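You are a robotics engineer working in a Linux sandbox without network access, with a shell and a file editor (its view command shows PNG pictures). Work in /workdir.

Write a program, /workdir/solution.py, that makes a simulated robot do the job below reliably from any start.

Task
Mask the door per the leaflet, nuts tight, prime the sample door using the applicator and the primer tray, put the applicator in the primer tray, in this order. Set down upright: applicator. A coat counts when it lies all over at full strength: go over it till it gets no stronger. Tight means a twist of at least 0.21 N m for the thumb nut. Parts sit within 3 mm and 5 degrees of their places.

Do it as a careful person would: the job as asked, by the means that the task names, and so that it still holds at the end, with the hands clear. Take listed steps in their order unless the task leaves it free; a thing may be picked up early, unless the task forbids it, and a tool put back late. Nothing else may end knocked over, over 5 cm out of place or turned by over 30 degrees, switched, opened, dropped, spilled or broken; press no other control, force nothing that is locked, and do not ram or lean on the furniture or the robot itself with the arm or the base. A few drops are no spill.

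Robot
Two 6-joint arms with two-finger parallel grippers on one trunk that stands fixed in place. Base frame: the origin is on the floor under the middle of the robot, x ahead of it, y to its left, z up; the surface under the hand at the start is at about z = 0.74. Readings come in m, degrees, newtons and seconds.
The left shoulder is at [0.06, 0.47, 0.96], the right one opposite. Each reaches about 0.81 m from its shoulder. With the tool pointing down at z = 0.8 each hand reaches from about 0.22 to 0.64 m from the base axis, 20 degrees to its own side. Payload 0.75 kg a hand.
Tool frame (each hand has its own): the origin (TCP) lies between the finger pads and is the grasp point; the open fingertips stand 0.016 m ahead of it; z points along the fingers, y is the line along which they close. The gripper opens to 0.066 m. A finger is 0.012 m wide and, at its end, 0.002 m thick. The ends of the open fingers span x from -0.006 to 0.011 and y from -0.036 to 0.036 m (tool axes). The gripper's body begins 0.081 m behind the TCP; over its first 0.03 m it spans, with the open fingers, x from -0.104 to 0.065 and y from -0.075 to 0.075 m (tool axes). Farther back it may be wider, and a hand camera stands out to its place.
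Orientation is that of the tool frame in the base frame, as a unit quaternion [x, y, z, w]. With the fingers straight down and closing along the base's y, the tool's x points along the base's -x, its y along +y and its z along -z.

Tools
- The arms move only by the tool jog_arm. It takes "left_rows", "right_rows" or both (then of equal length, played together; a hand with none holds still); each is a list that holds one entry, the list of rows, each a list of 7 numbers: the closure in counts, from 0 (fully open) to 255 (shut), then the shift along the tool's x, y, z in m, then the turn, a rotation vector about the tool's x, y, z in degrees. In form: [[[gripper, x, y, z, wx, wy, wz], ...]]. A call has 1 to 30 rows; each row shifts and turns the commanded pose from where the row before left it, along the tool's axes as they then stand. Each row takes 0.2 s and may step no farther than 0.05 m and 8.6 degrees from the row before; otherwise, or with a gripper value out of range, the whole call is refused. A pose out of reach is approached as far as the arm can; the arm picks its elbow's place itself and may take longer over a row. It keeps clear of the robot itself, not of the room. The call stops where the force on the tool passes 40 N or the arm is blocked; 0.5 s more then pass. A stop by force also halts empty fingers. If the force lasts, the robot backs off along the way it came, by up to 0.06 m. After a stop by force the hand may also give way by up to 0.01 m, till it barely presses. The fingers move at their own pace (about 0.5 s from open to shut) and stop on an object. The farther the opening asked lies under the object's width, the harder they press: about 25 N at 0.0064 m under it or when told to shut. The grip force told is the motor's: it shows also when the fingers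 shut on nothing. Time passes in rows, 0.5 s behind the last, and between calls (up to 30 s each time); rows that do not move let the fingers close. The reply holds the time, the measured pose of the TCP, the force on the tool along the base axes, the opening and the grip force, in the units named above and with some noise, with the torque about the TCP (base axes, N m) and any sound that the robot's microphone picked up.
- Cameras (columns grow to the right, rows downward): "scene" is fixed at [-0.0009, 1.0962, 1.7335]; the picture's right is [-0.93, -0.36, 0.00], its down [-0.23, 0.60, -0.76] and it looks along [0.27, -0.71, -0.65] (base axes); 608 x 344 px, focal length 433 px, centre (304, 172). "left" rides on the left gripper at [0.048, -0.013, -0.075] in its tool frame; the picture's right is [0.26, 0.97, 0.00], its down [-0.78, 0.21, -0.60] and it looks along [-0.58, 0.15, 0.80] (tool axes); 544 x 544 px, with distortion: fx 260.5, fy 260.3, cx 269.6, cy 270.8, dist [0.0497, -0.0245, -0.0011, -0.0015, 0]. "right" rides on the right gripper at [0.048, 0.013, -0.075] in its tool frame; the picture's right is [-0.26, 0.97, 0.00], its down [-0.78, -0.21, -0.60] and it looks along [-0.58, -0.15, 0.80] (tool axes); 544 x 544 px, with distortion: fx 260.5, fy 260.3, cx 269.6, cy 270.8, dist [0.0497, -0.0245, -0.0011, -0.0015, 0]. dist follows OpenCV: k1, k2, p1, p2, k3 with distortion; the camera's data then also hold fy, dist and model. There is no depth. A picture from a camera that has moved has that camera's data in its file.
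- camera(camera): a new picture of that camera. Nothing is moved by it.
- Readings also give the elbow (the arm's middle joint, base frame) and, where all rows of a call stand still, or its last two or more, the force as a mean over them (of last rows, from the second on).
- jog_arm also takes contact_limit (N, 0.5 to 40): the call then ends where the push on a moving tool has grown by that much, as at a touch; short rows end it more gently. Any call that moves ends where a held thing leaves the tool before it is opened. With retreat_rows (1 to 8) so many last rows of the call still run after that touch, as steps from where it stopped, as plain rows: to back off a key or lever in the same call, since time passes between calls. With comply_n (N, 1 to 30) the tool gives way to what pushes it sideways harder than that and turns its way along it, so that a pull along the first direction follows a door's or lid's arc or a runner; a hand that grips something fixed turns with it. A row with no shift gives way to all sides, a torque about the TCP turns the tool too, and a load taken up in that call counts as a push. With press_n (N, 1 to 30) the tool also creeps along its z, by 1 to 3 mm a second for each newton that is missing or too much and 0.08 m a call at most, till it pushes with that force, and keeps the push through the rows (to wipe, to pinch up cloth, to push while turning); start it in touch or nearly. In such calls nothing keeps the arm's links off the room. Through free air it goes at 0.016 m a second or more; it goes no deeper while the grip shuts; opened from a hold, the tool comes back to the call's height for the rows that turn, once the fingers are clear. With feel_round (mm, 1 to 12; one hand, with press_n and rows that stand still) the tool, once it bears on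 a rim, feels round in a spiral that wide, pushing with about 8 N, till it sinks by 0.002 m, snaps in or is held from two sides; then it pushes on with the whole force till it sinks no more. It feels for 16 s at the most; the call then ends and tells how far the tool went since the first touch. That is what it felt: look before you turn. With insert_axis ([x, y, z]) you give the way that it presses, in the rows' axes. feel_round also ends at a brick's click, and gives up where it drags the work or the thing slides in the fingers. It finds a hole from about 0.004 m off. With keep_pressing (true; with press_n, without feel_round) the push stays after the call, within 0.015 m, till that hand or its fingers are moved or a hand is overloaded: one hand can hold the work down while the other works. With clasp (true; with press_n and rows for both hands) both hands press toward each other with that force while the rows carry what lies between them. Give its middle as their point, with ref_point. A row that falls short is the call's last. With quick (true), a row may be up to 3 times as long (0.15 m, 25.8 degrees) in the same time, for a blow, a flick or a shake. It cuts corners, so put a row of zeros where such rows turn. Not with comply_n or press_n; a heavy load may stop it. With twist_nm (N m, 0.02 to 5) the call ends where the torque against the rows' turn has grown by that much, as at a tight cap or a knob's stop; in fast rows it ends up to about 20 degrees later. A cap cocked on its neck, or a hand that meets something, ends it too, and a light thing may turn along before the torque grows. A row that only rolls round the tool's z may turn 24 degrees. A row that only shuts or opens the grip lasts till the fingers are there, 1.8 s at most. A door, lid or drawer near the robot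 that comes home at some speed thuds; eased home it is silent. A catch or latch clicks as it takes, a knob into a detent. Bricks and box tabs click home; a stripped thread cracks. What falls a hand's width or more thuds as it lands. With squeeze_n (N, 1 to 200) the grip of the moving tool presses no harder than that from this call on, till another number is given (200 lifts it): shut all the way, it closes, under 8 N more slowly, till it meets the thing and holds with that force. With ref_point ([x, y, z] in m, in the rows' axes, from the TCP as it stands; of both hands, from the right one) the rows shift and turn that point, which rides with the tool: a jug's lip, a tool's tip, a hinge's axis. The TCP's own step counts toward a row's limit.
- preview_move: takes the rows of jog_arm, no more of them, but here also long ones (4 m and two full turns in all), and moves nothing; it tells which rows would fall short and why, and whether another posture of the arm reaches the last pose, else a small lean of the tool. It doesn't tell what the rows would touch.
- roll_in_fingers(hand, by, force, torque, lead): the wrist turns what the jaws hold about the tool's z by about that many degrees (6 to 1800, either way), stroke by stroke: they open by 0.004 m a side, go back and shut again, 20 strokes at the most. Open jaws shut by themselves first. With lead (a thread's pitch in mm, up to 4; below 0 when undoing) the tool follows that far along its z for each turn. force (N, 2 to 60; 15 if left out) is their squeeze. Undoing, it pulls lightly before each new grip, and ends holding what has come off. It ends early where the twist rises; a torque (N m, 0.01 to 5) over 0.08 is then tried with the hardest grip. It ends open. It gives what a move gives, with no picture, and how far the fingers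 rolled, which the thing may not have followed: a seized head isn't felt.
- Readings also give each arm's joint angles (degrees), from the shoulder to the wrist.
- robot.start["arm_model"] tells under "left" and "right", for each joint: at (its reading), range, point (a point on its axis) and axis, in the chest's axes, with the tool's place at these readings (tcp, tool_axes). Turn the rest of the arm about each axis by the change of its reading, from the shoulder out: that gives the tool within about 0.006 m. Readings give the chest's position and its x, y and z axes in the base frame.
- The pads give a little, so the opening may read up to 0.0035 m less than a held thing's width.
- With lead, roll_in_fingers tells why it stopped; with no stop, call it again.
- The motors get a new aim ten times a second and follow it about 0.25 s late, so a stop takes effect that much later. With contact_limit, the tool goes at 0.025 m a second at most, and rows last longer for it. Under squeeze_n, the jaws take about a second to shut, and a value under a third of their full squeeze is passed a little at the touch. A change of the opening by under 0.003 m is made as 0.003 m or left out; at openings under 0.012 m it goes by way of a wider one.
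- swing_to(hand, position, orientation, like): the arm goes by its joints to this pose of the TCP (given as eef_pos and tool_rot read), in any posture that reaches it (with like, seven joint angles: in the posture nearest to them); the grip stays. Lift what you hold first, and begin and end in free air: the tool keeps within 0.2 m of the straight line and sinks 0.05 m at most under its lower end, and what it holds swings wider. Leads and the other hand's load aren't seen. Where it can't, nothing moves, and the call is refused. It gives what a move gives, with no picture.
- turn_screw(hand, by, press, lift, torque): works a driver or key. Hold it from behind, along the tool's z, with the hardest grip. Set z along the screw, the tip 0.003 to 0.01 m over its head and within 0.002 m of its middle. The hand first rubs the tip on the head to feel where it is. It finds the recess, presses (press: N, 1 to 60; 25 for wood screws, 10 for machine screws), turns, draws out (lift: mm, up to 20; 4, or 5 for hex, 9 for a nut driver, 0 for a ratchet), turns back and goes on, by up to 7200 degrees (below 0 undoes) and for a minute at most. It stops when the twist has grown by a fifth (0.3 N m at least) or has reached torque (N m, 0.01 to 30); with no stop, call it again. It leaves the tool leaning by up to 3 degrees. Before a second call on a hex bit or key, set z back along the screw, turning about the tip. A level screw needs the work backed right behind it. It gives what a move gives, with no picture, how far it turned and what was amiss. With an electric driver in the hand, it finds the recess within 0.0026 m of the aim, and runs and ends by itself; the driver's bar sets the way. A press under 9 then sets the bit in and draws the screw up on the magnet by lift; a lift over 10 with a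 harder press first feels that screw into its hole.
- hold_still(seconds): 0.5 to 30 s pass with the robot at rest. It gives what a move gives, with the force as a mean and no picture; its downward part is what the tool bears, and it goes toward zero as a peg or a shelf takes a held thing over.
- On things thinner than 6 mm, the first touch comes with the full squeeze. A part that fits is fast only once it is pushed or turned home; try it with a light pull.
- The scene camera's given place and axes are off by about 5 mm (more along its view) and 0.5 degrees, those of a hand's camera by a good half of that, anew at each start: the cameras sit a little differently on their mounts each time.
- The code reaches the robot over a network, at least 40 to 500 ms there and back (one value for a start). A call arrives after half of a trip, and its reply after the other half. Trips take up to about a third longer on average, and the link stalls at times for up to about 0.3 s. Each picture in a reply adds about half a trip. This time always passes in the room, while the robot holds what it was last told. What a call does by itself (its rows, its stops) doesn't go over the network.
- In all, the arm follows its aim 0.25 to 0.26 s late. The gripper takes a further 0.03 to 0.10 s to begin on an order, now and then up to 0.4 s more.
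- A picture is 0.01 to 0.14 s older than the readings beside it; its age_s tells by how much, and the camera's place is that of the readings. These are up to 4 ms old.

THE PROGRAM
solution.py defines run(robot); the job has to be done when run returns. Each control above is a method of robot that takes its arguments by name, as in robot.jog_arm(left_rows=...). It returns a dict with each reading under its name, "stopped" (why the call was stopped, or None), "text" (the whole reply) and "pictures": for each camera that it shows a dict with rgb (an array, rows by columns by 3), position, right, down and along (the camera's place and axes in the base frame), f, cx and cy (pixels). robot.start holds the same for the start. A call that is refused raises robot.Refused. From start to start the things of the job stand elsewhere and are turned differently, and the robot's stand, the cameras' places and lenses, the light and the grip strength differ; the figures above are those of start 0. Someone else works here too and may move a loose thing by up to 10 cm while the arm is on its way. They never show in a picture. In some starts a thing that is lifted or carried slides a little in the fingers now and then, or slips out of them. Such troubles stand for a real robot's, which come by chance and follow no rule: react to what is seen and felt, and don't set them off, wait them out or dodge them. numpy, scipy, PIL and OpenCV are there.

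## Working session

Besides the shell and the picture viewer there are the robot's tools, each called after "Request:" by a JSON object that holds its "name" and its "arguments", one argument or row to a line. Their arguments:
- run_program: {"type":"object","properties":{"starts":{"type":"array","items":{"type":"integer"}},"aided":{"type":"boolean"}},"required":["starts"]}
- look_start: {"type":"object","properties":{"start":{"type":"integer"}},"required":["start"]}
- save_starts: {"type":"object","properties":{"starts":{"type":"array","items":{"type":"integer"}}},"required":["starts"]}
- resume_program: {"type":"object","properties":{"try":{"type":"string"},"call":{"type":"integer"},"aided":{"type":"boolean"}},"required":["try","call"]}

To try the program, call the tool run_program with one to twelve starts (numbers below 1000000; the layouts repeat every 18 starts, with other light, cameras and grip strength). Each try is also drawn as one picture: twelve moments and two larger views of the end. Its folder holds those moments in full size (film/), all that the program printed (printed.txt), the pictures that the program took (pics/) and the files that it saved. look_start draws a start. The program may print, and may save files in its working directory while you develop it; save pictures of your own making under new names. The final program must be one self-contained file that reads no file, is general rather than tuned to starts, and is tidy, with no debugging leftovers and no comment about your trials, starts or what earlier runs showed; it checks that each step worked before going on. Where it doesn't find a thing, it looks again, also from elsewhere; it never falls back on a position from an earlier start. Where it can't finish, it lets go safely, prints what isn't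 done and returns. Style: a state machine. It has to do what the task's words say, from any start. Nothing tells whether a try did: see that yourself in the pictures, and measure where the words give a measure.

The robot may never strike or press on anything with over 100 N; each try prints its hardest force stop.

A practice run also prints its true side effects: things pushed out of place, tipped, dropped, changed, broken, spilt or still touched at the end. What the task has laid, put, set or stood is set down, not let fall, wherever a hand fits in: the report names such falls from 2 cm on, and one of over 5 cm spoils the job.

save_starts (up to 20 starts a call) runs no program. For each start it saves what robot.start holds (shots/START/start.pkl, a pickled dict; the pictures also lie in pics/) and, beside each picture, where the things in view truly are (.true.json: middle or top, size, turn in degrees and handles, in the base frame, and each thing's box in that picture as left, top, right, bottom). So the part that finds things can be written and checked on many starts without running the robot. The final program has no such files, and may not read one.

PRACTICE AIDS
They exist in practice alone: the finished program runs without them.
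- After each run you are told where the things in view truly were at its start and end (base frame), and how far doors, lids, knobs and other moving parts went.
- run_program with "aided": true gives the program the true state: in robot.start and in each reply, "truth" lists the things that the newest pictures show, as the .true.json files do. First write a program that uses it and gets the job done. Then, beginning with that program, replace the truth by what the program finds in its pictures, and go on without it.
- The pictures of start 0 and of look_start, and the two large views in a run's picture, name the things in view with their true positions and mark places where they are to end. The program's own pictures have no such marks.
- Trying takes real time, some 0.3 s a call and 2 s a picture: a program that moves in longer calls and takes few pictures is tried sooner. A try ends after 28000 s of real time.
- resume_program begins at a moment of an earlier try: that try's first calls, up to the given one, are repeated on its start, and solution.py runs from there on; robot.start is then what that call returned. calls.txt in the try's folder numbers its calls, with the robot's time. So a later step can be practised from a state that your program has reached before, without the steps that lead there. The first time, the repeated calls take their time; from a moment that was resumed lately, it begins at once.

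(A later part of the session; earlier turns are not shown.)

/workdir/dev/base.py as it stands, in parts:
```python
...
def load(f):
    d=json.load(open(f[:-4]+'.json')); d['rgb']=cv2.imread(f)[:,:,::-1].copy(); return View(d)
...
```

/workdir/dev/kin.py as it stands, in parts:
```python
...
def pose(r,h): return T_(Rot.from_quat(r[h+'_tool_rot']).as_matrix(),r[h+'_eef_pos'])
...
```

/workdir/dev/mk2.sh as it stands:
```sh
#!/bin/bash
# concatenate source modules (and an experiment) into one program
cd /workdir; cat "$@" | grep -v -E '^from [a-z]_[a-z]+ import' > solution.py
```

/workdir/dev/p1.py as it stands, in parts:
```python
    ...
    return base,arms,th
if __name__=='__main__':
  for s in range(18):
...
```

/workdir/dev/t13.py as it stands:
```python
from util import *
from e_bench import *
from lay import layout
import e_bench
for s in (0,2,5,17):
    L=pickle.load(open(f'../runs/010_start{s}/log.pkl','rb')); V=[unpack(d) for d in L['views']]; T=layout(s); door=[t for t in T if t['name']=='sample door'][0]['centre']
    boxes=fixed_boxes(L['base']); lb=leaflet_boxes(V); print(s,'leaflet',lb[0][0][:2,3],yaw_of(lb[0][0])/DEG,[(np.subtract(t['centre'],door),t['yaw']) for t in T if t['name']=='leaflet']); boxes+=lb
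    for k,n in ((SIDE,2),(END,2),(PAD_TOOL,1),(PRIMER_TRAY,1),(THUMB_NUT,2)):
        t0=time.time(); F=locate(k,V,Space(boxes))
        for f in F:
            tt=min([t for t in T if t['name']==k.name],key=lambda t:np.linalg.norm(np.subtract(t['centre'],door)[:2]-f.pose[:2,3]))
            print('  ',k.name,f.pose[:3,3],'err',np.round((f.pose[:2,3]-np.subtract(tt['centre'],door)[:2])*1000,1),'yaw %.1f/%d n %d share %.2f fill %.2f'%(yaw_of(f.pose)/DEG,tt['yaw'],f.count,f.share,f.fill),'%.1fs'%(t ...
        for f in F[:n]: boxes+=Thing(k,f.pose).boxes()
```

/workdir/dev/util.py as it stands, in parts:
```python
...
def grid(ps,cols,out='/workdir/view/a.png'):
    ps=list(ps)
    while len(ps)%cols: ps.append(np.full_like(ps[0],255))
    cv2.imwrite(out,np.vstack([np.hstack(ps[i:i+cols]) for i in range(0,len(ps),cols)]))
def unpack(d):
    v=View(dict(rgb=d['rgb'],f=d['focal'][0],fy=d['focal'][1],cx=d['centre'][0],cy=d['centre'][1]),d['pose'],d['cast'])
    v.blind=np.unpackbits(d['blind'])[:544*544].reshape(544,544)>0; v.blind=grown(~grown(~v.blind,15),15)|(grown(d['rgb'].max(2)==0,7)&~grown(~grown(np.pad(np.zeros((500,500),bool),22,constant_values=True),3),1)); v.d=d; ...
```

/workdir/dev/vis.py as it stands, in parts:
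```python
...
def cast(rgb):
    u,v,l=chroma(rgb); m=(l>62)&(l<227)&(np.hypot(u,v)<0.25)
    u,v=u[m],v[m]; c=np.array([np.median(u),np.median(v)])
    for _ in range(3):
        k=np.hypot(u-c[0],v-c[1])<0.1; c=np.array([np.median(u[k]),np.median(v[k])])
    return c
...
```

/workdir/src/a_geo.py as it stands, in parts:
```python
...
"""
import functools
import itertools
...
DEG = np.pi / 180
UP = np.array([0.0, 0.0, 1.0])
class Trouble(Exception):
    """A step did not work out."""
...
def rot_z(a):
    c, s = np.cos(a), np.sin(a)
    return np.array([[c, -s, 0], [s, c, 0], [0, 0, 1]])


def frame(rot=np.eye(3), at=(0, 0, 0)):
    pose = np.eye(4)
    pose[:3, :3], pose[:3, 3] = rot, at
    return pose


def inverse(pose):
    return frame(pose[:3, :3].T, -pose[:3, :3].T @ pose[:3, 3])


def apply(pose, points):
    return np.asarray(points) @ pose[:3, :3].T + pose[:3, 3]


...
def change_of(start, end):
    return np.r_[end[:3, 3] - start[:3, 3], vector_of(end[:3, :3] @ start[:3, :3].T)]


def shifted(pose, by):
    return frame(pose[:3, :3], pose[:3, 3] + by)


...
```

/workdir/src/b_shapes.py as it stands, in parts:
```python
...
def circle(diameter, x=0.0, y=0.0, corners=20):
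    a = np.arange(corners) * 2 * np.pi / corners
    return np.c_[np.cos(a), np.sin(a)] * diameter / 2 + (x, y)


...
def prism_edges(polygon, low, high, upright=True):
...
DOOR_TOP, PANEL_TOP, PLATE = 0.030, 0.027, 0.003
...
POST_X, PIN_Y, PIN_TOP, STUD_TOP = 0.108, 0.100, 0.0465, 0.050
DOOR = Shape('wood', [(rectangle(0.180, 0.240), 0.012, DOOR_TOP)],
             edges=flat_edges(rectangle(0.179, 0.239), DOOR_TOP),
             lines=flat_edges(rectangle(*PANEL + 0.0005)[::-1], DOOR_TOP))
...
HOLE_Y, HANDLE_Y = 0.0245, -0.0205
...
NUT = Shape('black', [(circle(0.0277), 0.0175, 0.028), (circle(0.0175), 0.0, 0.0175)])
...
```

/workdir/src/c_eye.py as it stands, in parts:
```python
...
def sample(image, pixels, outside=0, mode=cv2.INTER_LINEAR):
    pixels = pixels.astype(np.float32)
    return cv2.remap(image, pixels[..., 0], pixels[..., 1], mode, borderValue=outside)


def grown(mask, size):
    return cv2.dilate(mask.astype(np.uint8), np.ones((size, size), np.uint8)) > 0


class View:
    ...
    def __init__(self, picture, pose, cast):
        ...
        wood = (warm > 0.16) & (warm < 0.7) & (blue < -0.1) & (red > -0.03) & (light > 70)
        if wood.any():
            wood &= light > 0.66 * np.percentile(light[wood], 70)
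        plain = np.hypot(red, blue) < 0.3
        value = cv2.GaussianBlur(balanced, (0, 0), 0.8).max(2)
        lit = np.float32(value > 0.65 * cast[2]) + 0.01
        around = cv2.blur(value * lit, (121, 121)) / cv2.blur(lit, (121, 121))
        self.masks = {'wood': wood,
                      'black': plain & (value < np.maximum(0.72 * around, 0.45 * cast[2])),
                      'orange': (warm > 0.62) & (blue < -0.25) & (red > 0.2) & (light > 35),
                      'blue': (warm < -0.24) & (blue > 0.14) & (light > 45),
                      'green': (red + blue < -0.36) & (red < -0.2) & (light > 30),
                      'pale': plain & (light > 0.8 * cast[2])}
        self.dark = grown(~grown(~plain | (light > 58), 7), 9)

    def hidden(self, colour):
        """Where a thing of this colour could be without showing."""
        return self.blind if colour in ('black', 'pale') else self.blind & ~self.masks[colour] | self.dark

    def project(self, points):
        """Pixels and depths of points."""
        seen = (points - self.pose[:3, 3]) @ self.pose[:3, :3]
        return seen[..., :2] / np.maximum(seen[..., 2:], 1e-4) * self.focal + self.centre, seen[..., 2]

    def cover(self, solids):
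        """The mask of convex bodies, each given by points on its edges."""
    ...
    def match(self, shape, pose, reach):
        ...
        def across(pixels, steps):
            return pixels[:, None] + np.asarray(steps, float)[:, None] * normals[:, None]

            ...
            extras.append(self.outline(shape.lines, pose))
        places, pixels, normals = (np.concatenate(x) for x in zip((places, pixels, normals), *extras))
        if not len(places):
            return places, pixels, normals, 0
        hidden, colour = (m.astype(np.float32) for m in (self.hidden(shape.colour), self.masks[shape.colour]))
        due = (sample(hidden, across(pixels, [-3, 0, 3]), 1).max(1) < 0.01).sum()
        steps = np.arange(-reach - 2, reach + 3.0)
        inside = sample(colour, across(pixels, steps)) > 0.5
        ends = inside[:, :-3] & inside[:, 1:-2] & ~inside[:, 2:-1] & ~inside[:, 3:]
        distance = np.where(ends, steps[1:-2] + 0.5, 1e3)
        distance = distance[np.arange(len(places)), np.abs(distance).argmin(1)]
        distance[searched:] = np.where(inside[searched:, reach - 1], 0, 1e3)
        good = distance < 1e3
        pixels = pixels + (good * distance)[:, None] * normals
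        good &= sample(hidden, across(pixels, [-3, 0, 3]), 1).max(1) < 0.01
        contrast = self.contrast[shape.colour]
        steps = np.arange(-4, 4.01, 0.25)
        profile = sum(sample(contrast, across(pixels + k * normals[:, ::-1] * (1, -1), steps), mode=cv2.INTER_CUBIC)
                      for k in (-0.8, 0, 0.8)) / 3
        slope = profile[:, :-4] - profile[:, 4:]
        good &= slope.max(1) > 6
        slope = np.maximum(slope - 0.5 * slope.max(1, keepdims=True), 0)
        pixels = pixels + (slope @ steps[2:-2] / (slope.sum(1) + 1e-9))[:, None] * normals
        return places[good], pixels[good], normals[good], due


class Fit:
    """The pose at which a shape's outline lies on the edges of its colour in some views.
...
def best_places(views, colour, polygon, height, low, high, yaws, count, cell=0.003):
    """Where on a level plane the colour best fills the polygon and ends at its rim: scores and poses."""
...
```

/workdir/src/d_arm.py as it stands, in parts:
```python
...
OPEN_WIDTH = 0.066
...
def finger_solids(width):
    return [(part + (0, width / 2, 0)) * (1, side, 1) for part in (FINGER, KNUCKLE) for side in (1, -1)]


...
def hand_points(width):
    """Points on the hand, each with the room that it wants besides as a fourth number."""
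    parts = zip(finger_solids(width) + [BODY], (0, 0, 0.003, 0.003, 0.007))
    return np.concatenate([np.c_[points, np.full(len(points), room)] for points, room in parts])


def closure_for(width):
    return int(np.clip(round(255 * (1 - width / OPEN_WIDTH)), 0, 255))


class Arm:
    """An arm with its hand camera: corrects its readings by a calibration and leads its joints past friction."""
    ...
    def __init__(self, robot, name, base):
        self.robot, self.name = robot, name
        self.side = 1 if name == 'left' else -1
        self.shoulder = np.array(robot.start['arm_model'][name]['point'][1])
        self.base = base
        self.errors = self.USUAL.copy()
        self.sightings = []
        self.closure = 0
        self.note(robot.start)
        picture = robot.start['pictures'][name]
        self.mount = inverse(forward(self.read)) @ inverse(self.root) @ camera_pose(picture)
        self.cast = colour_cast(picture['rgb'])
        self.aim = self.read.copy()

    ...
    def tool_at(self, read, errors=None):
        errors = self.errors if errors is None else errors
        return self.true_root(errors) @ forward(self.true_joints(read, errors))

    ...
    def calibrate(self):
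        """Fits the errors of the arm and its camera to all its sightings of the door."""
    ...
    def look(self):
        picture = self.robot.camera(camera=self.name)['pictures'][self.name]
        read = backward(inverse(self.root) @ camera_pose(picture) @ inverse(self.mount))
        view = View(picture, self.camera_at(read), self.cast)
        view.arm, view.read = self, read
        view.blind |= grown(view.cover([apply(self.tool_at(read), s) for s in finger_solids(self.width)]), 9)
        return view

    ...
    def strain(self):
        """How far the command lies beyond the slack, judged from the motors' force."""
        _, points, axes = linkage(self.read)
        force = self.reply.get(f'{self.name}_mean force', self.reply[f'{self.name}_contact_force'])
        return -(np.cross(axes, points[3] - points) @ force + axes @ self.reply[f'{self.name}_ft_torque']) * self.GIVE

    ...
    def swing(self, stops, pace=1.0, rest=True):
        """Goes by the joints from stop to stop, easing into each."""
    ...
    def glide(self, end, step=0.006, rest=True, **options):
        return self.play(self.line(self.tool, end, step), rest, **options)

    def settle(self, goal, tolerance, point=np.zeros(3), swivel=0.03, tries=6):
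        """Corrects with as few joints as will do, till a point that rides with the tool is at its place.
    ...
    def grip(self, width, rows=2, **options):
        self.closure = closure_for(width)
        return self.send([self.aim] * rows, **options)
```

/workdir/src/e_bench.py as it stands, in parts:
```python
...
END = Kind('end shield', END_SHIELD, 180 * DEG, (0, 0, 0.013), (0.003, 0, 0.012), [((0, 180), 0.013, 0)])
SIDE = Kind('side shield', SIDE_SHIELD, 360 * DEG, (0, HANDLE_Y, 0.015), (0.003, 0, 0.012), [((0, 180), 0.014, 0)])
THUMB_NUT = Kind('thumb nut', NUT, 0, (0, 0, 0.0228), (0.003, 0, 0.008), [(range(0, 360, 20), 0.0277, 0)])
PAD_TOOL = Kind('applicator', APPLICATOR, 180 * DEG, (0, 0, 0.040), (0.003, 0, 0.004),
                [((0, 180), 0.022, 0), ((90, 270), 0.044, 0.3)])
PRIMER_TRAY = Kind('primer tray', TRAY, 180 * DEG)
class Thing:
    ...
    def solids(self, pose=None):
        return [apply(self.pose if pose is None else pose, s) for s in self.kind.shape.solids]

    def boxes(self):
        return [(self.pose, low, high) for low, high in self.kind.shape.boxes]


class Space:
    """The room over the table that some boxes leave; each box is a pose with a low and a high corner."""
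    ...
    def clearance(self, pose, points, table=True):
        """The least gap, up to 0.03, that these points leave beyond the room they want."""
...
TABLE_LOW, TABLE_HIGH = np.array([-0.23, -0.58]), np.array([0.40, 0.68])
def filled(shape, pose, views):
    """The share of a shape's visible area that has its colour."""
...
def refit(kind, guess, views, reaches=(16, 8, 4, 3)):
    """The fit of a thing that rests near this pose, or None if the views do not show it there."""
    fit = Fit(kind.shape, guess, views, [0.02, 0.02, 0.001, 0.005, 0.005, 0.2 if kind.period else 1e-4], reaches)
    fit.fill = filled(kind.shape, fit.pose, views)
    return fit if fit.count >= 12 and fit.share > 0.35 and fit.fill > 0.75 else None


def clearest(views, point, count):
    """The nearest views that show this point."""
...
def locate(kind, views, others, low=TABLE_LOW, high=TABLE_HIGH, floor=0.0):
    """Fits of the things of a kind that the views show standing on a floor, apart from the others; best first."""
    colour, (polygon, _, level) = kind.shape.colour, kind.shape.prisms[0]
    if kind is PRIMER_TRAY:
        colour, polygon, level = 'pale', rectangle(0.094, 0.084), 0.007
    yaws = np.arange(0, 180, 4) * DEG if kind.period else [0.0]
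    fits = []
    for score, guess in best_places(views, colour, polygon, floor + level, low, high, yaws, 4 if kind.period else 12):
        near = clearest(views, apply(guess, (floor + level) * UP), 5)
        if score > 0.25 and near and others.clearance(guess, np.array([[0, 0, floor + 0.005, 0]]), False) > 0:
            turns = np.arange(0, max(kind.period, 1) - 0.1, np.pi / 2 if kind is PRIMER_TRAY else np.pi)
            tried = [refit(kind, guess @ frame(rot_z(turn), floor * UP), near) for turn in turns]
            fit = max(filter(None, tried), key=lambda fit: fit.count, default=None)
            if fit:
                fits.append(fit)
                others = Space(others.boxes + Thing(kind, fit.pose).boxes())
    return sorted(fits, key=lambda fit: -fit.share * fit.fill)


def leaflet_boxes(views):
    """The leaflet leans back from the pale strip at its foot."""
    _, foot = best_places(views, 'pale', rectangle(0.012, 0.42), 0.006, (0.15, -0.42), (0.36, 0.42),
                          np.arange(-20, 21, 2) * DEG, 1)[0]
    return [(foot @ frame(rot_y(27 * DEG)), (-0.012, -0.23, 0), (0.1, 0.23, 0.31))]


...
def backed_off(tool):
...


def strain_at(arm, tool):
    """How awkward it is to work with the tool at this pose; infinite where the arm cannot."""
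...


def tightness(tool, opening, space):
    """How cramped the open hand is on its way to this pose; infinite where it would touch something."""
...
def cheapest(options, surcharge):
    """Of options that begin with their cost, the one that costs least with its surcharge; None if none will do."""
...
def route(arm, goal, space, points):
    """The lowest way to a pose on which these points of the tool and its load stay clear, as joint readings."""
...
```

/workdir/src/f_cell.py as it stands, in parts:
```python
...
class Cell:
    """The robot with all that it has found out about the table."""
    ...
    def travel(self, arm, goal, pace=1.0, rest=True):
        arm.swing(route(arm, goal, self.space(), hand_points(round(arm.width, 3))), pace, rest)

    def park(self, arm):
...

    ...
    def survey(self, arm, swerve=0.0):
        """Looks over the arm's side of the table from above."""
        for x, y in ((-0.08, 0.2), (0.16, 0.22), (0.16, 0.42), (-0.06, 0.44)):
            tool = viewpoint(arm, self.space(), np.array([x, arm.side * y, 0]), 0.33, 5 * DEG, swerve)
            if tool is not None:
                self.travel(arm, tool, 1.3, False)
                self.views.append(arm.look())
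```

View /workdir/view/a.png

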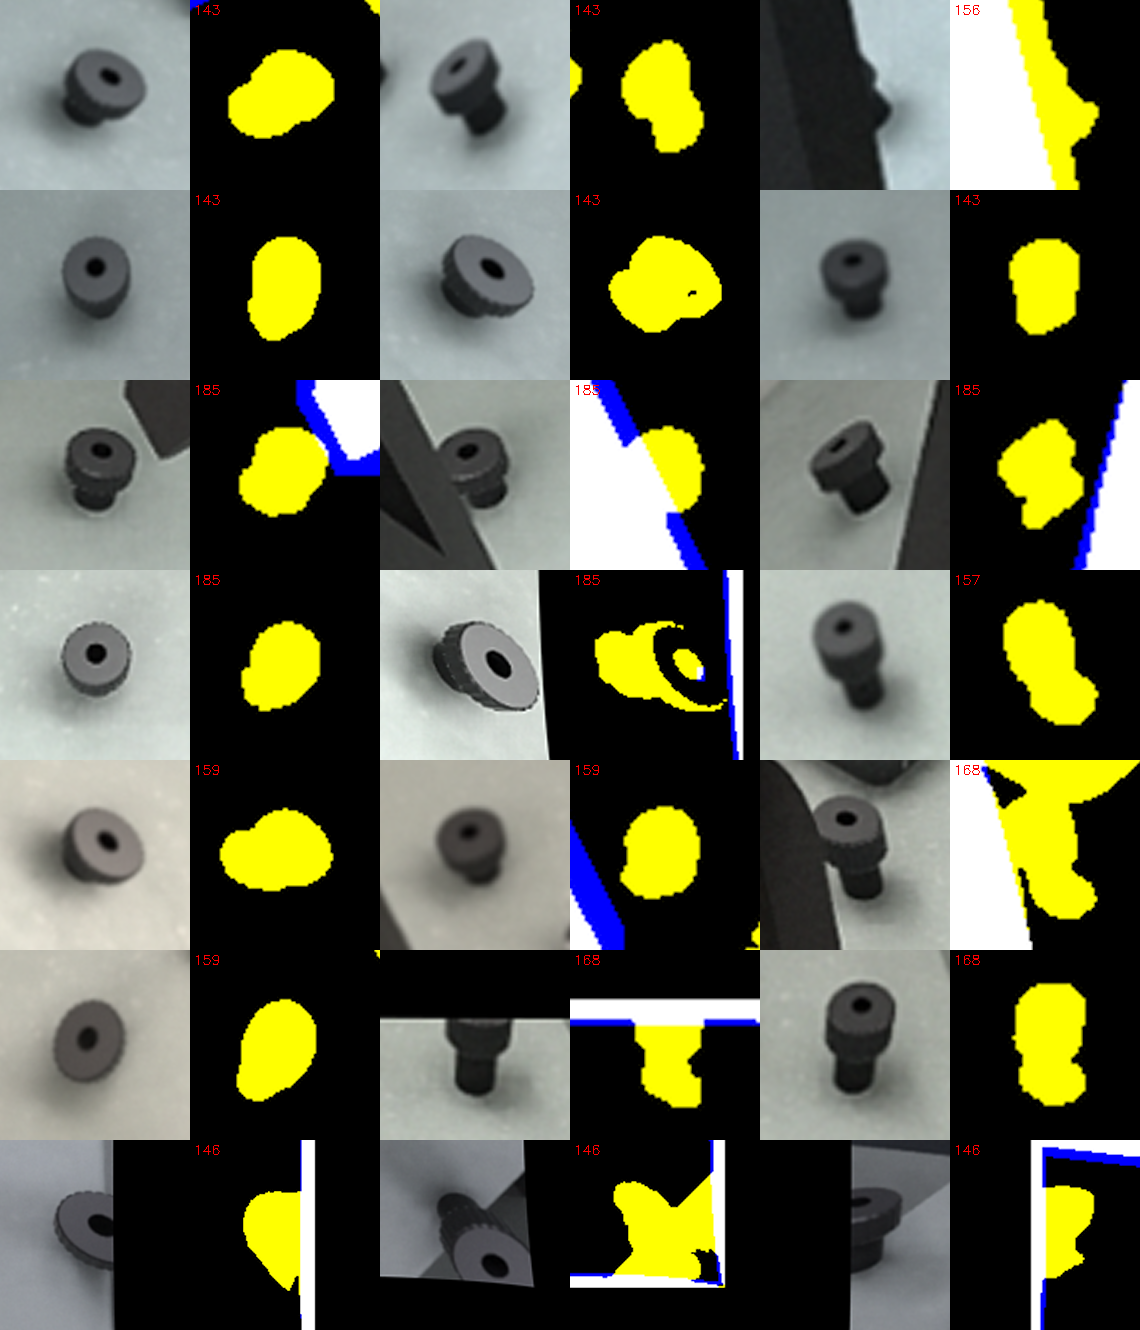

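```bash
cd /workdir; python - <<'E'
p='src/c_eye.py'; s=open(p).read()
s=s.replace("""        ends = inside[:, :-3] & inside[:, 1:-2] & ~inside[:, 2:-1] & ~inside[:, 3:]
""","""        contrast = self.contrast[shape.colour]
        ends = inside[:, :-3] & inside[:, 1:-2] & ~inside[:, 2:-1] & ~inside[:, 3:]
        if shape.colour == 'black':  # its shadow is as dark, but has no sharp edge
            value = 20 - sample(contrast, across(pixels, steps))
            rise = value[:, 3:] / value[:, :-3]
            ends = inside[:, :-3] & (rise > 1.2) & (rise == cv2.dilate(rise, np.ones((1, 5), np.uint8)))
""")
s=s.replace("""        contrast = self.contrast[shape.colour]
        steps = np.arange(-4""","""        steps = np.arange(-4""")
open(p,'w').write(s)
p='src/e_bench.py'; s=open(p).read()
a=s.index("    fits = []\n"); b=s.index("def leaflet_boxes")
s=s[:a]+'''    fits, middle = [], np.array([[0, 0, level - 0.001, 0]])
    for score, guess in best_places(views, colour, polygon, floor + level, low, high, yaws, 5 if kind.period else 16):
        guess = shifted(guess, floor * UP)
        near = clearest(views, apply(guess, level * UP), 5)
        if score > 0.25 and near and others.clearance(guess, middle, False) > 0:
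            turns = np.arange(0, max(kind.period, 1) - 0.1, np.pi / 2 if kind is PRIMER_TRAY else np.pi)
            tried = [refit(kind, guess @ frame(rot_z(turn)), near) for turn in turns]
            fit = max(filter(None, tried), key=lambda fit: fit.count, default=None)
            if fit and others.clearance(fit.pose, middle, False) > 0 and np.linalg.norm((fit.pose - guess)[:3, 3]) < 0.025:
                fits.append(fit)
                others = Space(others.boxes + Thing(kind, fit.pose).boxes())
    return sorted(fits, key=lambda fit: -fit.share * fit.fill)


'''+s[b:]
open(p,'w').write(s)
E
cd dev; python t13.py
```

```text
0 leaflet [ 0.261 -0.024] -7.999999999999998 []
   side shield [-0.05   0.479  0.   ] err [0.1 0.5] yaw 103.0/103 n 932 share 0.88 fill 1.00 2.0s
   side shield [-0.007  0.289 -0.001] err [0.6 0.2] yaw 1.8/2 n 971 share 0.87 fill 1.00 2.0s
   end shield [ 0.077 -0.219 -0.   ] err [ 0.6 -0.5] yaw 6.9/97 n 633 share 0.94 fill 1.00 1.5s
   end shield [ 0.048  0.183 -0.   ] err [-0.3  0.4] yaw 173.8/-96 n 553 share 0.91 fill 1.00 1.5s
   applicator [-0.161 -0.029  0.001] err [0.5 0.4] yaw 96.6/97 n 153 share 0.63 fill 0.99 1.2s
   primer tray [-0.139 -0.262  0.001] err [-0.3  0.7] yaw 86.9/86 n 400 share 0.68 fill 1.00 2.2s
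   thumb nut [ 0.114 -0.434 -0.   ] err [ 0.9 -1.2] yaw 0.0/-11 n 175 share 0.96 fill 0.99 1.7s
   thumb nut [ 0.027 -0.376  0.001] err [ 0.5 -0.1] yaw 0.0/-41 n 165 share 0.93 fill 0.99 1.7s
2 leaflet [0.207 0.009] -4.000000000000001 [(array([0.294, 0.   , 0.112]), -95.0)]
   side shield [-0.013  0.494 -0.001] err [0.3 1.5] yaw 29.3/29 n 730 share 0.83 fill 1.00 1.7s
   side shield [-0.012  0.289 -0.001] err [-0.6  0.6] yaw -0.9/-1 n 590 share 0.76 fill 0.99 1.7s
   end shield [-0.047 -0.187  0.   ] err [ 0.3 -0.3] yaw 10.4/-80 n 672 share 0.97 fill 1.00 1.5s
   end shield [0.03 0.19 0.  ] err [0.1 0.5] yaw 178.3/-92 n 741 share 0.94 fill 1.00 1.5s
   applicator [-0.115 -0.303 -0.001] err [0.4 0.1] yaw 23.4/23 n 348 share 0.84 fill 0.99 1.4s
   primer tray [ 0.091 -0.315 -0.   ] err [ 0.7 -0.1] yaw 89.7/-90 n 442 share 0.74 fill 1.00 2.2s
   thumb nut [ 0.274 -0.302 -0.   ] err [ 1.1 -0.8] yaw 0.0/-67 n 167 share 0.99 fill 1.00 1.6s
5 leaflet [0.219 0.006] 10.0 [(array([0.307, 0.02 , 0.112]), -80.0)]
   side shield [ 0.021  0.287 -0.001] err [1.6 0.7] yaw -3.4/-3 n 675 share 0.83 fill 0.99 1.9s
   side shield [ 0.101  0.439 -0.001] err [2.5 1.2] yaw 11.0/11 n 704 share 0.82 fill 1.00 1.9s
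   end shield [ 0.017 -0.234  0.001] err [ 0.7 -0. ] yaw 22.2/-68 n 621 share 0.97 fill 1.00 1.7s
   end shield [0.008 0.196 0.   ] err [0.1 0.4] yaw -0.7/-91 n 740 share 0.89 fill 1.00 1.7s
   applicator [-0.155 -0.175 -0.001] err [0.2 0.2] yaw 98.7/-81 n 323 share 0.94 fill 1.00 1.3s
   primer tray [-0.023 -0.471 -0.   ] err [ 0.6 -2. ] yaw 38.6/-142 n 426 share 0.74 fill 1.00 2.7s
   thumb nut [-0.142 -0.428  0.001] err [-0.3  0.6] yaw -0.0/-176 n 128 share 0.94 fill 1.00 1.7s
   thumb nut [ 0.011 -0.347  0.001] err [0.2 0.7] yaw 0.0/-111 n 164 share 0.91 fill 1.00 1.7s
17 leaflet [ 0.27  -0.087] -2.0 []
   side shield [-0.018  0.477 -0.002] err [0.9 4.1] yaw -53.7/-54 n 800 share 0.83 fill 1.00 2.1s
   side shield [-0.023  0.289 -0.001] err [0.9 1.2] yaw 1.5/2 n 644 share 0.74 fill 0.98 2.1s
   end shield [ 0.022  0.198 -0.   ] err [0.9 0.3] yaw 176.3/-94 n 757 share 0.91 fill 1.00 1.5s
   end shield [-0.005 -0.195  0.   ] err [ 0.  -0.2] yaw 177.2/-93 n 839 share 0.91 fill 0.96 1.5s
   applicator [-0.169 -0.283 -0.001] err [0.6 0.8] yaw 77.6/77 n 347 share 0.85 fill 1.00 1.5s
   primer tray [ 0.133 -0.313 -0.001] err [ 2.8 -0.7] yaw 89.8/-90 n 444 share 0.76 fill 1.00 2.3s
   thumb nut [ 0.031 -0.479  0.   ] err [ 223.8 -447.5] yaw -0.0/-104 n 172 share 0.95 fill 0.98 2.3s
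   thumb nut [-0.193 -0.032  0.001] err [-0.2  0.4] yaw -0.0/-104 n 72 share 0.94 fill 0.97 2.3s
```

```bash
cd /workdir/dev; cat > t15.py <<'E'
from util import *
from e_bench import *
L=pickle.load(open(f'../runs/010_start2/log.pkl','rb')); V=[unpack(d) for d in L['views']]
for sc,g in best_places(V,'black',NUT.prisms[0][0],.028,TABLE_LOW,TABLE_HIGH,[0.],16):
    if np.hypot(*(g[:2,3]-(-.009,-.434)))<.03:
        near=clearest(V,apply(g,.028*UP),5); f=Fit(NUT,g,near,[.02,.02,.001,.005,.005,1e-4]); print(sc,g[:2,3],f.pose[:3,3],f.count,f.share,filled(NUT,f.pose,near),[filled(NUT,f.pose,[v]) for v in near])
    else: print('%.2f'%sc,g[:2,3])
E
python t15.py
```

```text
0.66 [ 0.271 -0.301]
0.56656444 [-0.011 -0.427] [-0.009 -0.434  0.   ] 170 0.9239130434782609 0.69613457408733 [np.float64(1.0), np.float64(0.44993498049414826), np.float64(1.0), np.float64(0.9868421052631579), np.float64(1.0)]
0.49 [ 0.256 -0.568]
0.46 [0.385 0.485]
0.39 [ 0.223 -0.013]
0.38 [-0.218 -0.493]
0.37 [ 0.277 -0.568]
0.36 [ 0.256 -0.289]
0.35 [-0.125 -0.568]
0.33 [-0.218  0.074]
0.32 [0.1   0.017]
0.32 [-0.227 -0.511]
0.319628 [-0.008 -0.409] [-0.009 -0.434  0.   ] 170 0.9239130434782609 0.6959169054441261 [np.float64(1.0), np.float64(0.44921875), np.float64(1.0), np.float64(0.9868421052631579), np.float64(1.0)]
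0.31 [-0.104 -0.082]
0.31 [0.103 0.08 ]
0.31 [-0.104 -0.568]
```

```bash
cd /workdir; python - <<'E'
p='src/c_eye.py'; s=open(p).read()
s=s.replace("np.maximum(0.72 * around, 0.45 * cast[2])","np.maximum(0.78 * around, 0.45 * cast[2])")
s=s.replace('''    def hidden(self''','''    def past(self, solids):
        """This view, taking what these bodies cover as unseen."""
        view = copy.copy(self)
        view.blind = self.blind | grown(self.cover(solids), 9)
        return view

    def hidden(self''')
open(p,'w').write(s)
p='src/a_geo.py'; s=open(p).read()
s=s.replace('import functools','import copy\nimport functools')
open(p,'w').write(s)
p='src/d_arm.py'; s=open(p).read()
s=s.replace("""        view.blind |= grown(view.cover([apply(self.tool_at(read), s) for s in finger_solids(self.width)]), 9)
        return view""","""        return view.past([apply(self.tool_at(read), s) for s in finger_solids(self.width)])""")
s=s.replace("        self.closure = 0\n","        self.closure = 0\n        self.load = self.hold = None\n")
open(p,'w').write(s)
p='src/e_bench.py'; s=open(p).read()
s=s.replace("fit.fill > 0.75","fit.fill > 0.65")
open(p,'w').write(s)
p='src/f_cell.py'; s=open(p).read()
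s=s.replace("((-0.08, 0.2), (0.16, 0.22), (0.16, 0.42), (-0.06, 0.44))","((-0.15, 0.14), (0.08, 0.22), (0.06, 0.44), (-0.12, 0.40))")
s=s.replace("""        arm.swing(route(arm, goal, self.space(), hand_points(round(arm.width, 3))), pace, rest)
""","""        points = hand_points(round(arm.width, 3))
        if arm.load:
            carried = apply(inverse(arm.hold), arm.load.kind.shape.points)
            points = np.r_[points, np.c_[carried, np.zeros(len(carried))]]
        arm.swing(route(arm, goal, self.space(arm.load), points), pace, rest)
""")
s+='''
    def take_stock(self, kind, count):
        """Adds the things of a kind that the views show, till there are so many."""
        have = sum(thing.kind is kind for thing in self.things)
        fits = locate(kind, self.views, self.space())[:count - have]
        self.things += [Thing(kind, fit.pose) for fit in fits]
        return have + len(fits) == count

    # -- handling

    def direct_plan(self, thing, goals):
        """Cost, arm, grasp and goal of the best way to bring a thing to one of these poses in one go."""
        space, options = self.space(thing), []
        for arm, grasp in itertools.product(self.arms, thing.kind.grasps):
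            cost = grasp.cost + strain_at(arm, thing.pose @ grasp.tool)
            if cost < np.inf:
                options += [(cost + strain_at(arm, goal @ grasp.tool), arm, grasp, goal) for goal in goals]
        return cheapest(options, lambda arm, grasp, goal: sum(tightness(pose @ grasp.tool, grasp.opening, space)
                                                              for pose in (thing.pose, goal)))

    def check(self, thing, view, reaches=(30, 16, 8, 4, 3)):
        """Updates a resting thing's pose from a view; tells whether it shows there."""
        view = view.past([solid for other in self.things if other is not thing for solid in other.solids()
                          if other.pose[2, 3] > thing.pose[2, 3] + 0.002])
        fit = refit(thing.kind, thing.pose, [view], reaches)
        print('  check', thing.kind.name, fit and (change_of(thing.pose, fit.pose) * np.repeat([1000, 1 / DEG], 3), fit.count, round(fit.share, 2), round(fit.fill, 2)))
        if fit:
            thing.pose = fit.pose
        return fit is not None

    def check_hold(self, arm, view):
        """Updates how the arm's load sits in the fingers."""
        thing, tool = arm.load, arm.tool_at(view.read)
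        if arm.width < 0.006:
            raise Trouble(f'the {thing.kind.name} has slipped out')
        spread = [0.004, 0.001, 0.004, 1 * DEG, 4 * DEG, 1 * DEG]
        fit = Fit(thing.kind.shape, tool @ inverse(arm.hold), [view], spread, (16, 8, 4, 3), tool[:3, :3])
        print('  hold', change_of(inverse(arm.hold), inverse(tool) @ fit.pose) * np.repeat([1000, 1 / DEG], 3), fit.count, round(fit.share, 2))
        if fit.count >= 12 and fit.share > 0.35:
            thing.pose, arm.hold = fit.pose, inverse(fit.pose) @ tool
        return fit

    def take(self, arm, thing, grasp):
        arm.closure = 0
        self.travel(arm, backed_off(thing.pose @ grasp.tool))
        if not self.check(thing, arm.look()):
            raise Trouble(f'the {thing.kind.name} is gone')
        arm.closure = closure_for(grasp.opening)
        arm.glide(shifted(thing.pose @ grasp.tool, 0.002 * UP))
        if not self.check(thing, arm.look(), (16, 8, 4, 3)):
            raise Trouble(f'the {thing.kind.name} is gone')
        arm.settle(thing.pose @ grasp.tool, 0.0018, thing.kind.pad)
        arm.load, arm.hold = thing, inverse(thing.pose) @ arm.tool
        print('  grasp miss', change_of(grasp.tool, arm.hold) * np.repeat([1000, 1 / DEG], 3))
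        arm.grip(0, 4)
        print('  width', arm.width)
        arm.glide(shifted(arm.tool, 0.03 * UP))
        self.check_hold(arm, arm.look())

    def release(self, arm, opening):
        arm.grip(opening, 3)
        arm.load = None
        arm.glide(backed_off(arm.tool))
'''
open(p,'w').write(s)
E
cat > dev/x_log.py <<'E'
from f_cell import *
import pickle,time
np.set_printoptions(precision=2,suppress=True,linewidth=170)
KINDS={k.name:k for k in (END,SIDE,THUMB_NUT,PAD_TOOL,PRIMER_TRAY)}
MM=np.repeat([1000,1/DEG],3); LOG=[]
def pack(v): return dict(rgb=v.rgb,pose=v.pose,focal=v.focal,centre=v.centre,cast=v.arm.cast,blind=np.packbits(v.blind),arm=v.arm.name,tool=v.arm.tool_at(v.read))
class Spy:
    def __init__(s,robot,n=0): s.r=robot; s.n=n; s.start=robot.start
    def __getattr__(s,k):
        f=getattr(s.r,k)
        def g(**kw): s.n+=1; return f(**kw)
        return g
_look=Arm.look
def spylook(a):
    v=_look(a); LOG.append(dict(pack(v),n=a.robot.n,width=a.width,load=a.load and a.load.kind.name,hold=a.hold)); return v
Arm.look=spylook
def flush(): pickle.dump(LOG,open('log.pkl','wb'))
def save(c,tag):
    d=dict(n=c.robot.n,cell={k:v for k,v in c.__dict__.items() if k in('base','fixed','leaflet')},things=[(t.kind.name,t.pose) for t in c.things],
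      arms=[dict({k:v for k,v in a.__dict__.items() if k not in('robot','load','reply')},load=c.things.index(a.load) if a.load else None,reply={k:v for k,v in a.reply.items() if k!='pictures'}) for a in c.arms])
    pickle.dump(d,open(f'state_{tag}.pkl','wb')); print('saved',tag,'at call',c.robot.n); flush()
def restore(robot,path):
    d=pickle.load(open('/workdir/runs/'+path,'rb')); c=Cell.__new__(Cell); c.__dict__.update(d['cell']); c.robot=Spy(robot,d['n']); c.views=[]
    c.things=[Thing(KINDS[k],p) for k,p in d['things']]; c.arms=[]
    for e in d['arms']:
        a=Arm.__new__(Arm); a.__dict__.update(e); a.robot=c.robot; a.load=None if e['load'] is None else c.things[e['load']]; c.arms.append(a)
    return c
def prepare(robot):
    c=Cell(Spy(robot))
    for a in c.arms: c.park(a)
    for a in c.arms:
        c.calibrate(a); c.survey(a); c.park(a)
    c.leaflet=leaflet_boxes(c.views)
    print([c.take_stock(k,n) for k,n in ((SIDE,2),(END,2),(PAD_TOOL,1),(PRIMER_TRAY,1),(THUMB_NUT,2))])
    return c
E
cat > dev/x6.py <<'E'
from x_log import *
def mount(c,thing,goals,lift):
    cost,a,g,goal=c.direct_plan(thing,goals); print(thing.kind.name,a.name,'lean',round(g.lean/DEG),'cost %.1f'%cost)
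    for o in c.arms:
        if o is not a and abs(apply(inverse(c.base),o.tool[:3,3])[1])<.4: c.park(o)
    c.take(a,thing,g)
    c.travel(a,shifted(goal@a.hold,(lift+.02)*UP)); a.glide(shifted(goal@a.hold,(lift+.006)*UP))
    v=a.look(); c.check_hold(a,v)
    f=Fit(DOOR,np.eye(4),[v.past([s for t in c.things for s in t.solids()])],[.0015]*3+[.4*DEG]*3,(8,4,3)); print('  door',change_of(np.eye(4),f.pose)*MM,f.count,'at goal',(apply(f.pose,goal[:3,3])-goal[:3,3])*1000)
    pt=inverse(a.hold)[:3,3]; ok=a.settle(shifted(goal@a.hold,(lift+.003)*UP),.001,pt,.1)
    print('  settled',ok,change_of(goal,a.tool@inverse(a.hold))*MM)
    v=a.look(); c.check_hold(a,v)
    a.glide(shifted(goal@a.hold,.001*UP),.002); print('  down',change_of(goal,a.tool@inverse(a.hold))*MM,a.reply.get(a.name+'_mean force'))
    v=a.look(); c.check_hold(a,v); print('  seen',change_of(goal,thing.pose)*MM)
    c.release(a,g.opening); a.grip(OPEN_WIDTH); v=a.look()
    f=Fit(thing.kind.shape,goal,[v],[.005]*3+[.05]*3); print('  rests',change_of(goal,f.pose)*MM,f.count,f.share); thing.pose=goal
def run(robot):
    c=prepare(robot); save(c,'a')
    try:
        for t in [t for t in c.things if t.kind is END]:
            mount(c,t,[frame(rot_z(k*np.pi),(0,np.sign(t.pose[1,3])*PIN_Y,DOOR_TOP)) for k in(0,1)],PIN_TOP-DOOR_TOP)
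        save(c,'b')
        for t,k in zip([t for t in c.things if t.kind is SIDE],(1,-1)):
            mount(c,t,[frame(rot_z(-k*np.pi/2),(k*(POST_X-HOLE_Y),0,DOOR_TOP))],STUD_TOP-DOOR_TOP-PLATE)
        for a in c.arms: c.park(a)
        save(c,'c')
    finally: flush()
E
dev/mk2.sh src/[a-f]_*.py dev/x_log.py dev/x6.py; python -c "import solution"
```

```text
(no output)
```

Request:
{"name": "run_program", "arguments": {
  "starts": [16,15]
}}

```text
start 16: the program ran to its end; ended at 375 s after 146 calls; force stops 0; side effects: none; picture: runs/011_start16/film.png
truly, at the start (base frame, m): end shield middle [0.378, 0.206, 0.75], turned 97.0 degrees; side shield middle [0.426, 0.313, 0.751], turned 4.0 degrees; end shield middle [0.425, -0.162, 0.75], turned -84.0 degrees; side shield middle [0.392, 0.498, 0.751], turned 47.0 degrees; thumb nut middle [0.388, -0.273, 0.754], turned 26.0 degrees; thumb nut middle [0.348, -0.398, 0.754], turned 168.0 degrees; applicator middle [0.24, -0.157, 0.769], turned -26.0 degrees; sample door middle [0.395, 0.03, 0.761], turned -90.0 degrees; primer tray middle [0.499, -0.288, 0.749], turned -117.0 degrees; mask tray top [0.499, -0.288, 0.744], turned -117.0 degrees
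truly, at the end (base frame, m): end shield middle [0.394, 0.131, 0.781], turned 90.0 degrees; side shield middle [0.311, 0.031, 0.781], turned 90.0 degrees; end shield middle [0.394, -0.07, 0.781], turned -90.0 degrees; side shield middle [0.477, 0.029, 0.79], turned -87.0 degrees; thumb nut middle [0.388, -0.273, 0.754], turned 26.0 degrees; thumb nut middle [0.348, -0.398, 0.754], turned 168.0 degrees; applicator middle [0.24, -0.157, 0.769], turned -26.0 degrees; sample door middle [0.395, 0.03, 0.761], turned -90.0 degrees; primer tray middle [0.499, -0.288, 0.749], turned -117.0 degrees; mask tray top [0.499, -0.288, 0.744], turned -117.0 degrees
.9371069182389937
end shield right lean 4 cost 0.5
  check end shield (array([ 0.62, -0.07, -0.32, -0.15,  0.07, -0.02]), 150, np.float64(1.0), np.float64(1.0))
  check end shield (array([ 0.37,  0.06,  0.06, -0.25, -0.09, -0.01]), 88, np.float64(0.94), np.float64(1.0))
  grasp miss [-1.04  0.53 -0.33  0.63 -0.33 -0.3 ]
  width 0.0131
  hold [-0.35  0.63 -0.1  -0.   -0.14  0.17] 56 0.98
  hold [ 0.15  0.02 -0.03 -0.   -0.05  0.05] 55 0.98
  door [0. 0. 0. 0. 0. 0.] 0 at goal [0. 0. 0.]
  settled True [ 0.06 -0.53 18.76 -0.57 -0.02  0.09]
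  hold [-1.09  0.05  0.13  0.03  0.01  0.02] 56 0.98
  down [ 1.43 -0.32  2.25  0.16 -0.06 -0.  ] [3.06, 2.73, 0.49]
  hold [ 0.55  0.02  0.01 -0.01  0.18  0.05] 56 0.84
  seen [ 0.87 -0.3   2.01  0.17  0.11 -0.03]
  rests [-0.61 -0.11  0.87  0.04  0.05 -0.02] 140 0.9210526315789473
saved b at call 103
side shield left lean 18 cost 1.1
  check side shield (array([-0.73,  0.03,  1.98, -0.12, -0.36, -0.  ]), 166, np.float64(0.95), np.float64(1.0))
  check side shield (array([-0.05, -0.05, -0.18, -0.05, -0.11,  0.02]), 102, np.float64(0.89), np.float64(1.0))
  grasp miss [-0.2   0.03  0.54 -0.92  0.08 -0.99]
  width 0.0133
  hold [ 1.07  0.96  0.03  0.07 -0.15  0.24] 57 0.9
  hold [ 0.21 -0.11  0.05 -0.02 -0.06  0.17] 51 0.93
  door [0. 0. 0. 0. 0. 0.] 0 at goal [0. 0. 0.]
  settled True [ 0.84  0.08 20.28 -0.26 -0.42  0.18]
  hold [ 0.03 -0.01  0.04 -0.04 -0.01  0.05] 52 0.88
  down [ 0.47 -5.1  13.14 -1.06 -0.6   0.29] [-16.34, 14.61, 8.27]
  hold [ 6.28  1.73 -8.13 -3.24  4.08 -1.74] 49 0.8
  seen [ 1.02  3.78 19.07  3.15 -3.18  2.85]
  rests [ 1.09 -1.86  9.66 -0.16 -9.86  3.04] 123 0.7109826589595376
side shield left lean -10 cost 0.5
  check side shield (array([-0.3 ,  0.32,  1.03, -0.41, -0.16, -0.1 ]), 179, np.float64(0.98), np.float64(1.0))
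  check side shield (array([-0.42, -0.19,  0.09, -0.39, -0.07, -0.01]), 114, np.float64(0.94), np.float64(1.0))
  grasp miss [ 0.26  0.67  0.9   0.76 -0.06 -0.58]
  width 0.0133
  hold [-0.09  2.07 -0.17 -0.17 -0.12  0.15] 71 0.93
  hold [-0.1   0.02 -0.08 -0.06  0.02 -0.  ] 69 0.92
  door [0. 0. 0. 0. 0. 0.] 0 at goal [0. 0. 0.]
  settled True [ 0.54 -0.19 20.27 -0.62  0.01  0.3 ]
  hold [ 0.    0.25 -0.46 -0.83  0.01  0.09] 70 0.93
  down [-0.7  -0.62  1.26 -0.07  0.09  0.13] [1.94, -4.09, 0.1]
  hold [ 0.02  0.01  0.06 -0.13 -0.04 -0.05] 71 0.95
  seen [-0.51  0.67  1.21 -0.06  0.14  0.14]
  rests [-0.06  0.84  1.   -0.    0.27  0.17] 164 0.9265536723163842
saved c at call 146

start 15: the program ran to its end; ended at 322 s after 145 calls; force stops 0; side effects: none; picture: runs/011_start15/film.png
truly, at the start (base frame, m): end shield middle [0.401, 0.278, 0.75], turned -89.0 degrees; side shield middle [0.366, 0.363, 0.751], turned -2.0 degrees; end shield middle [0.424, -0.202, 0.75], turned 2.0 degrees; side shield middle [0.455, 0.532, 0.751], turned 21.0 degrees; thumb nut middle [0.32, -0.265, 0.754], turned -144.0 degrees; thumb nut middle [0.344, -0.195, 0.754], turned -19.0 degrees; applicator middle [0.32, -0.406, 0.769], turned 94.0 degrees; sample door middle [0.395, 0.08, 0.761], turned -90.0 degrees; primer tray middle [0.552, -0.225, 0.749], turned 170.0 degrees; mask tray top [0.552, -0.225, 0.744], turned 170.0 degrees
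truly, at the end (base frame, m): end shield middle [0.394, 0.181, 0.781], turned -90.0 degrees; side shield middle [0.316, 0.079, 0.792], turned 89.0 degrees; end shield middle [0.395, -0.02, 0.781], turned 90.0 degrees; side shield middle [0.478, 0.081, 0.781], turned -90.0 degrees; thumb nut middle [0.32, -0.265, 0.754], turned -144.0 degrees; thumb nut middle [0.344, -0.195, 0.754], turned -19.0 degrees; applicator middle [0.32, -0.406, 0.769], turned 94.0 degrees; sample door middle [0.395, 0.08, 0.761], turned -90.0 degrees; primer tray middle [0.552, -0.225, 0.749], turned 170.0 degrees; mask tray top [0.552, -0.225, 0.744], turned 170.0 degrees
9215686274509803
end shield right lean -10 cost 0.6
  check end shield (array([-0.28,  0.2 ,  0.75, -0.23,  0.07, -0.01]), 157, np.float64(1.0), np.float64(1.0))
  check end shield (array([-0.25, -0.08, -0.12,  0.03,  0.19, -0.01]), 100, np.float64(0.99), np.float64(1.0))
  grasp miss [ 0.52 -0.37  0.52 -0.5  -0.73  0.09]
  width 0.013
  hold [ 0.04 -0.08 -0.27  0.02  0.15 -0.1 ] 57 0.97
  hold [ 0.03  0.02 -0.16 -0.   -0.34  0.02] 58 1.0
  door [0. 0. 0. 0. 0. 0.] 0 at goal [0. 0. 0.]
  settled True [ 0.03 -0.79 19.39 -0.1   0.34 -0.01]
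  hold [-0.01 -0.02  0.03 -0.    0.02  0.  ] 58 1.02
  down [-0.59 -0.99  0.84 -0.11 -0.02  0.01] [11.01, 17.08, 2.61]
  hold [-0.01  0.01  0.07 -0.   -0.    0.01] 57 0.9
  seen [-0.96  0.12  0.55 -0.2   0.04  0.02]
  rests [ 0.35  0.26  0.45 -0.02  0.21  0.11] 142 0.922077922077922
saved b at call 105
side shield left lean 4 cost 0.6
  check side shield (array([-0.2 , -0.11,  1.02, -0.29,  0.09, -0.07]), 162, np.float64(0.94), np.float64(0.99))
  check side shield (array([-0.29,  0.18, -0.08, -0.28, -0.14, -0.01]), 105, np.float64(0.87), np.float64(1.0))
  grasp miss [-0.38 -1.1   1.95  0.03 -0.    0.22]
  width 0.0133
  hold [ 0.37  0.31  0.03 -0.09 -0.14 -0.02] 52 0.88
  hold [ 0.16  0.    0.03 -0.04 -0.05 -0.04] 43 0.73
  door [0. 0. 0. 0. 0. 0.] 0 at goal [0. 0. 0.]
  settled True [-0.06 -0.58 20.08 -0.28  0.45  0.12]
  hold [-0.13  0.06  0.57 -0.75  0.06  0.05] 47 0.8
  down [-0.16 -0.69  0.86 -0.11 -0.17 -0.26] [1.26, -1.22, -0.27]
  hold [-0.   -0.01 -0.27  0.09 -0.09 -0.06] 45 0.78
  seen [-0.45  0.82  1.18 -0.19 -0.02 -0.17]
  rests [-0.6   0.85  1.29 -0.31 -0.36 -0.17] 59 0.34911242603550297
side shield left lean -10 cost 0.5
  check side shield (array([ 0.01,  0.16,  0.76, -0.41,  0.16, -0.07]), 181, np.float64(0.98), np.float64(0.99))
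  check side shield (array([-0.25,  0.03,  0.09, -0.42,  0.01, -0.01]), 115, np.float64(0.95), np.float64(1.0))
  grasp miss [-0.19  0.73  2.24  0.54  0.24  0.1 ]
  width 0.0133
  hold [ 0.2   2.25  0.14 -0.04 -0.04 -0.14] 62 0.94
  hold [-0.36  0.1   0.01 -0.23  0.05 -0.27] 33 0.51
  door [0. 0. 0. 0. 0. 0.] 0 at goal [0. 0. 0.]
  settled True [-0.01  0.54 20.77 -0.19  0.3   0.22]
  hold [-0.15 -0.    0.12 -0.06 -0.03 -0.02] 26 0.39
  down [ 2.72 -2.37 10.05 -1.05 -0.28  0.25] [0.3, 1.38, 7.99]
  hold [-1.3   2.41 -1.2  -0.73 -3.42  0.87] 12 0.16
  seen [ 1.65  0.94 21.13 -0.19  0.38  0.27]
  rests [ 0.79 -1.19 12.8  -0.02 17.26 -0.57] 143 0.8511904761904762
saved c at call 145
```

```bash
cd /workdir/dev; cat > t16.py <<'E'
from util import *
from e_bench import *
K={k.name:k for k in (END,SIDE,THUMB_NUT,PAD_TOOL,PRIMER_TRAY)}
def show(d,size=520,extra=True):
    v=unpack(d); it=[]
    if d['load']: it.append((apply(d['tool']@inverse(d['hold']),np.concatenate(K[d['load']].shape.solids+[h[:,0] for h in K[d['load']].shape.holes])),(255,255,0)))
    it.append((np.concatenate([prism_edges(circle(.008,x,y,8),.03,STUD_TOP if y==0 else PIN_TOP,False)[:,0] for x in(-POST_X,POST_X) for y in(-PIN_Y,0,PIN_Y)]),(0,0,255)))
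    im=v.rgb[:,:,::-1].copy()
    for P,col in it:
        px,dep=v.project(P)
        for p in px[(dep>.01)&(np.abs(px).max(1)<2000)]: cv2.circle(im,(int(p[0]*4),int(p[1]*4)),3,col,-1,cv2.LINE_AA,2)
    im=cv2.resize(im[::-1,::-1],(size,size),interpolation=cv2.INTER_AREA); cv2.putText(im,str(d['n']),(5,18),0,.6,(0,255,255)); return im
if __name__=='__main__':
    ims=[]
    for s in sys.argv[1:]:
        run,*ns=s.split(':'); L=pickle.load(open(glob.glob(f'../runs/{run}*/log.pkl')[0],'rb'))
        if not ns: print([(d['n'],d['load']) for d in L[28:]]); continue
        ims+=[show(d) for d in L if str(d['n']) in ns]
    if ims: grid(ims,3)
E
python t16.py 011_start16 011_start15
```

```text
[(62, None), (64, None), (69, 'end shield'), (72, 'end shield'), (74, 'end shield'), (76, 'end shield'), (80, None), (83, None), (85, None), (89, 'end shield'), (92, 'end shield'), (97, 'end shield'), (99, 'end shield'), (103, None), (106, None), (108, None), (112, 'side shield'), (116, 'side shield'), (118, 'side shield'), (120, 'side shield'), (124, None), (126, None), (128, None), (131, 'side shield'), (135, 'side shield'), (138, 'side shield'), (140, 'side shield'), (144, None)]
[(63, None), (65, None), (69, 'end shield'), (72, 'end shield'), (78, 'end shield'), (80, 'end shield'), (84, None), (87, None), (89, None), (93, 'end shield'), (96, 'end shield'), (99, 'end shield'), (101, 'end shield'), (105, None), (108, None), (110, None), (113, 'side shield'), (117, 'side shield'), (119, 'side shield'), (121, 'side shield'), (125, None), (127, None), (129, None), (132, 'side shield'), (136, 'side shield'), (137, 'side shield'), (139, 'side shield'), (143, None)]
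```

```bash
cd /workdir/dev; python t16.py 011_start16:74:118:120:124:138 011_start15:119:137:139:143
```

```text
(no output)
```

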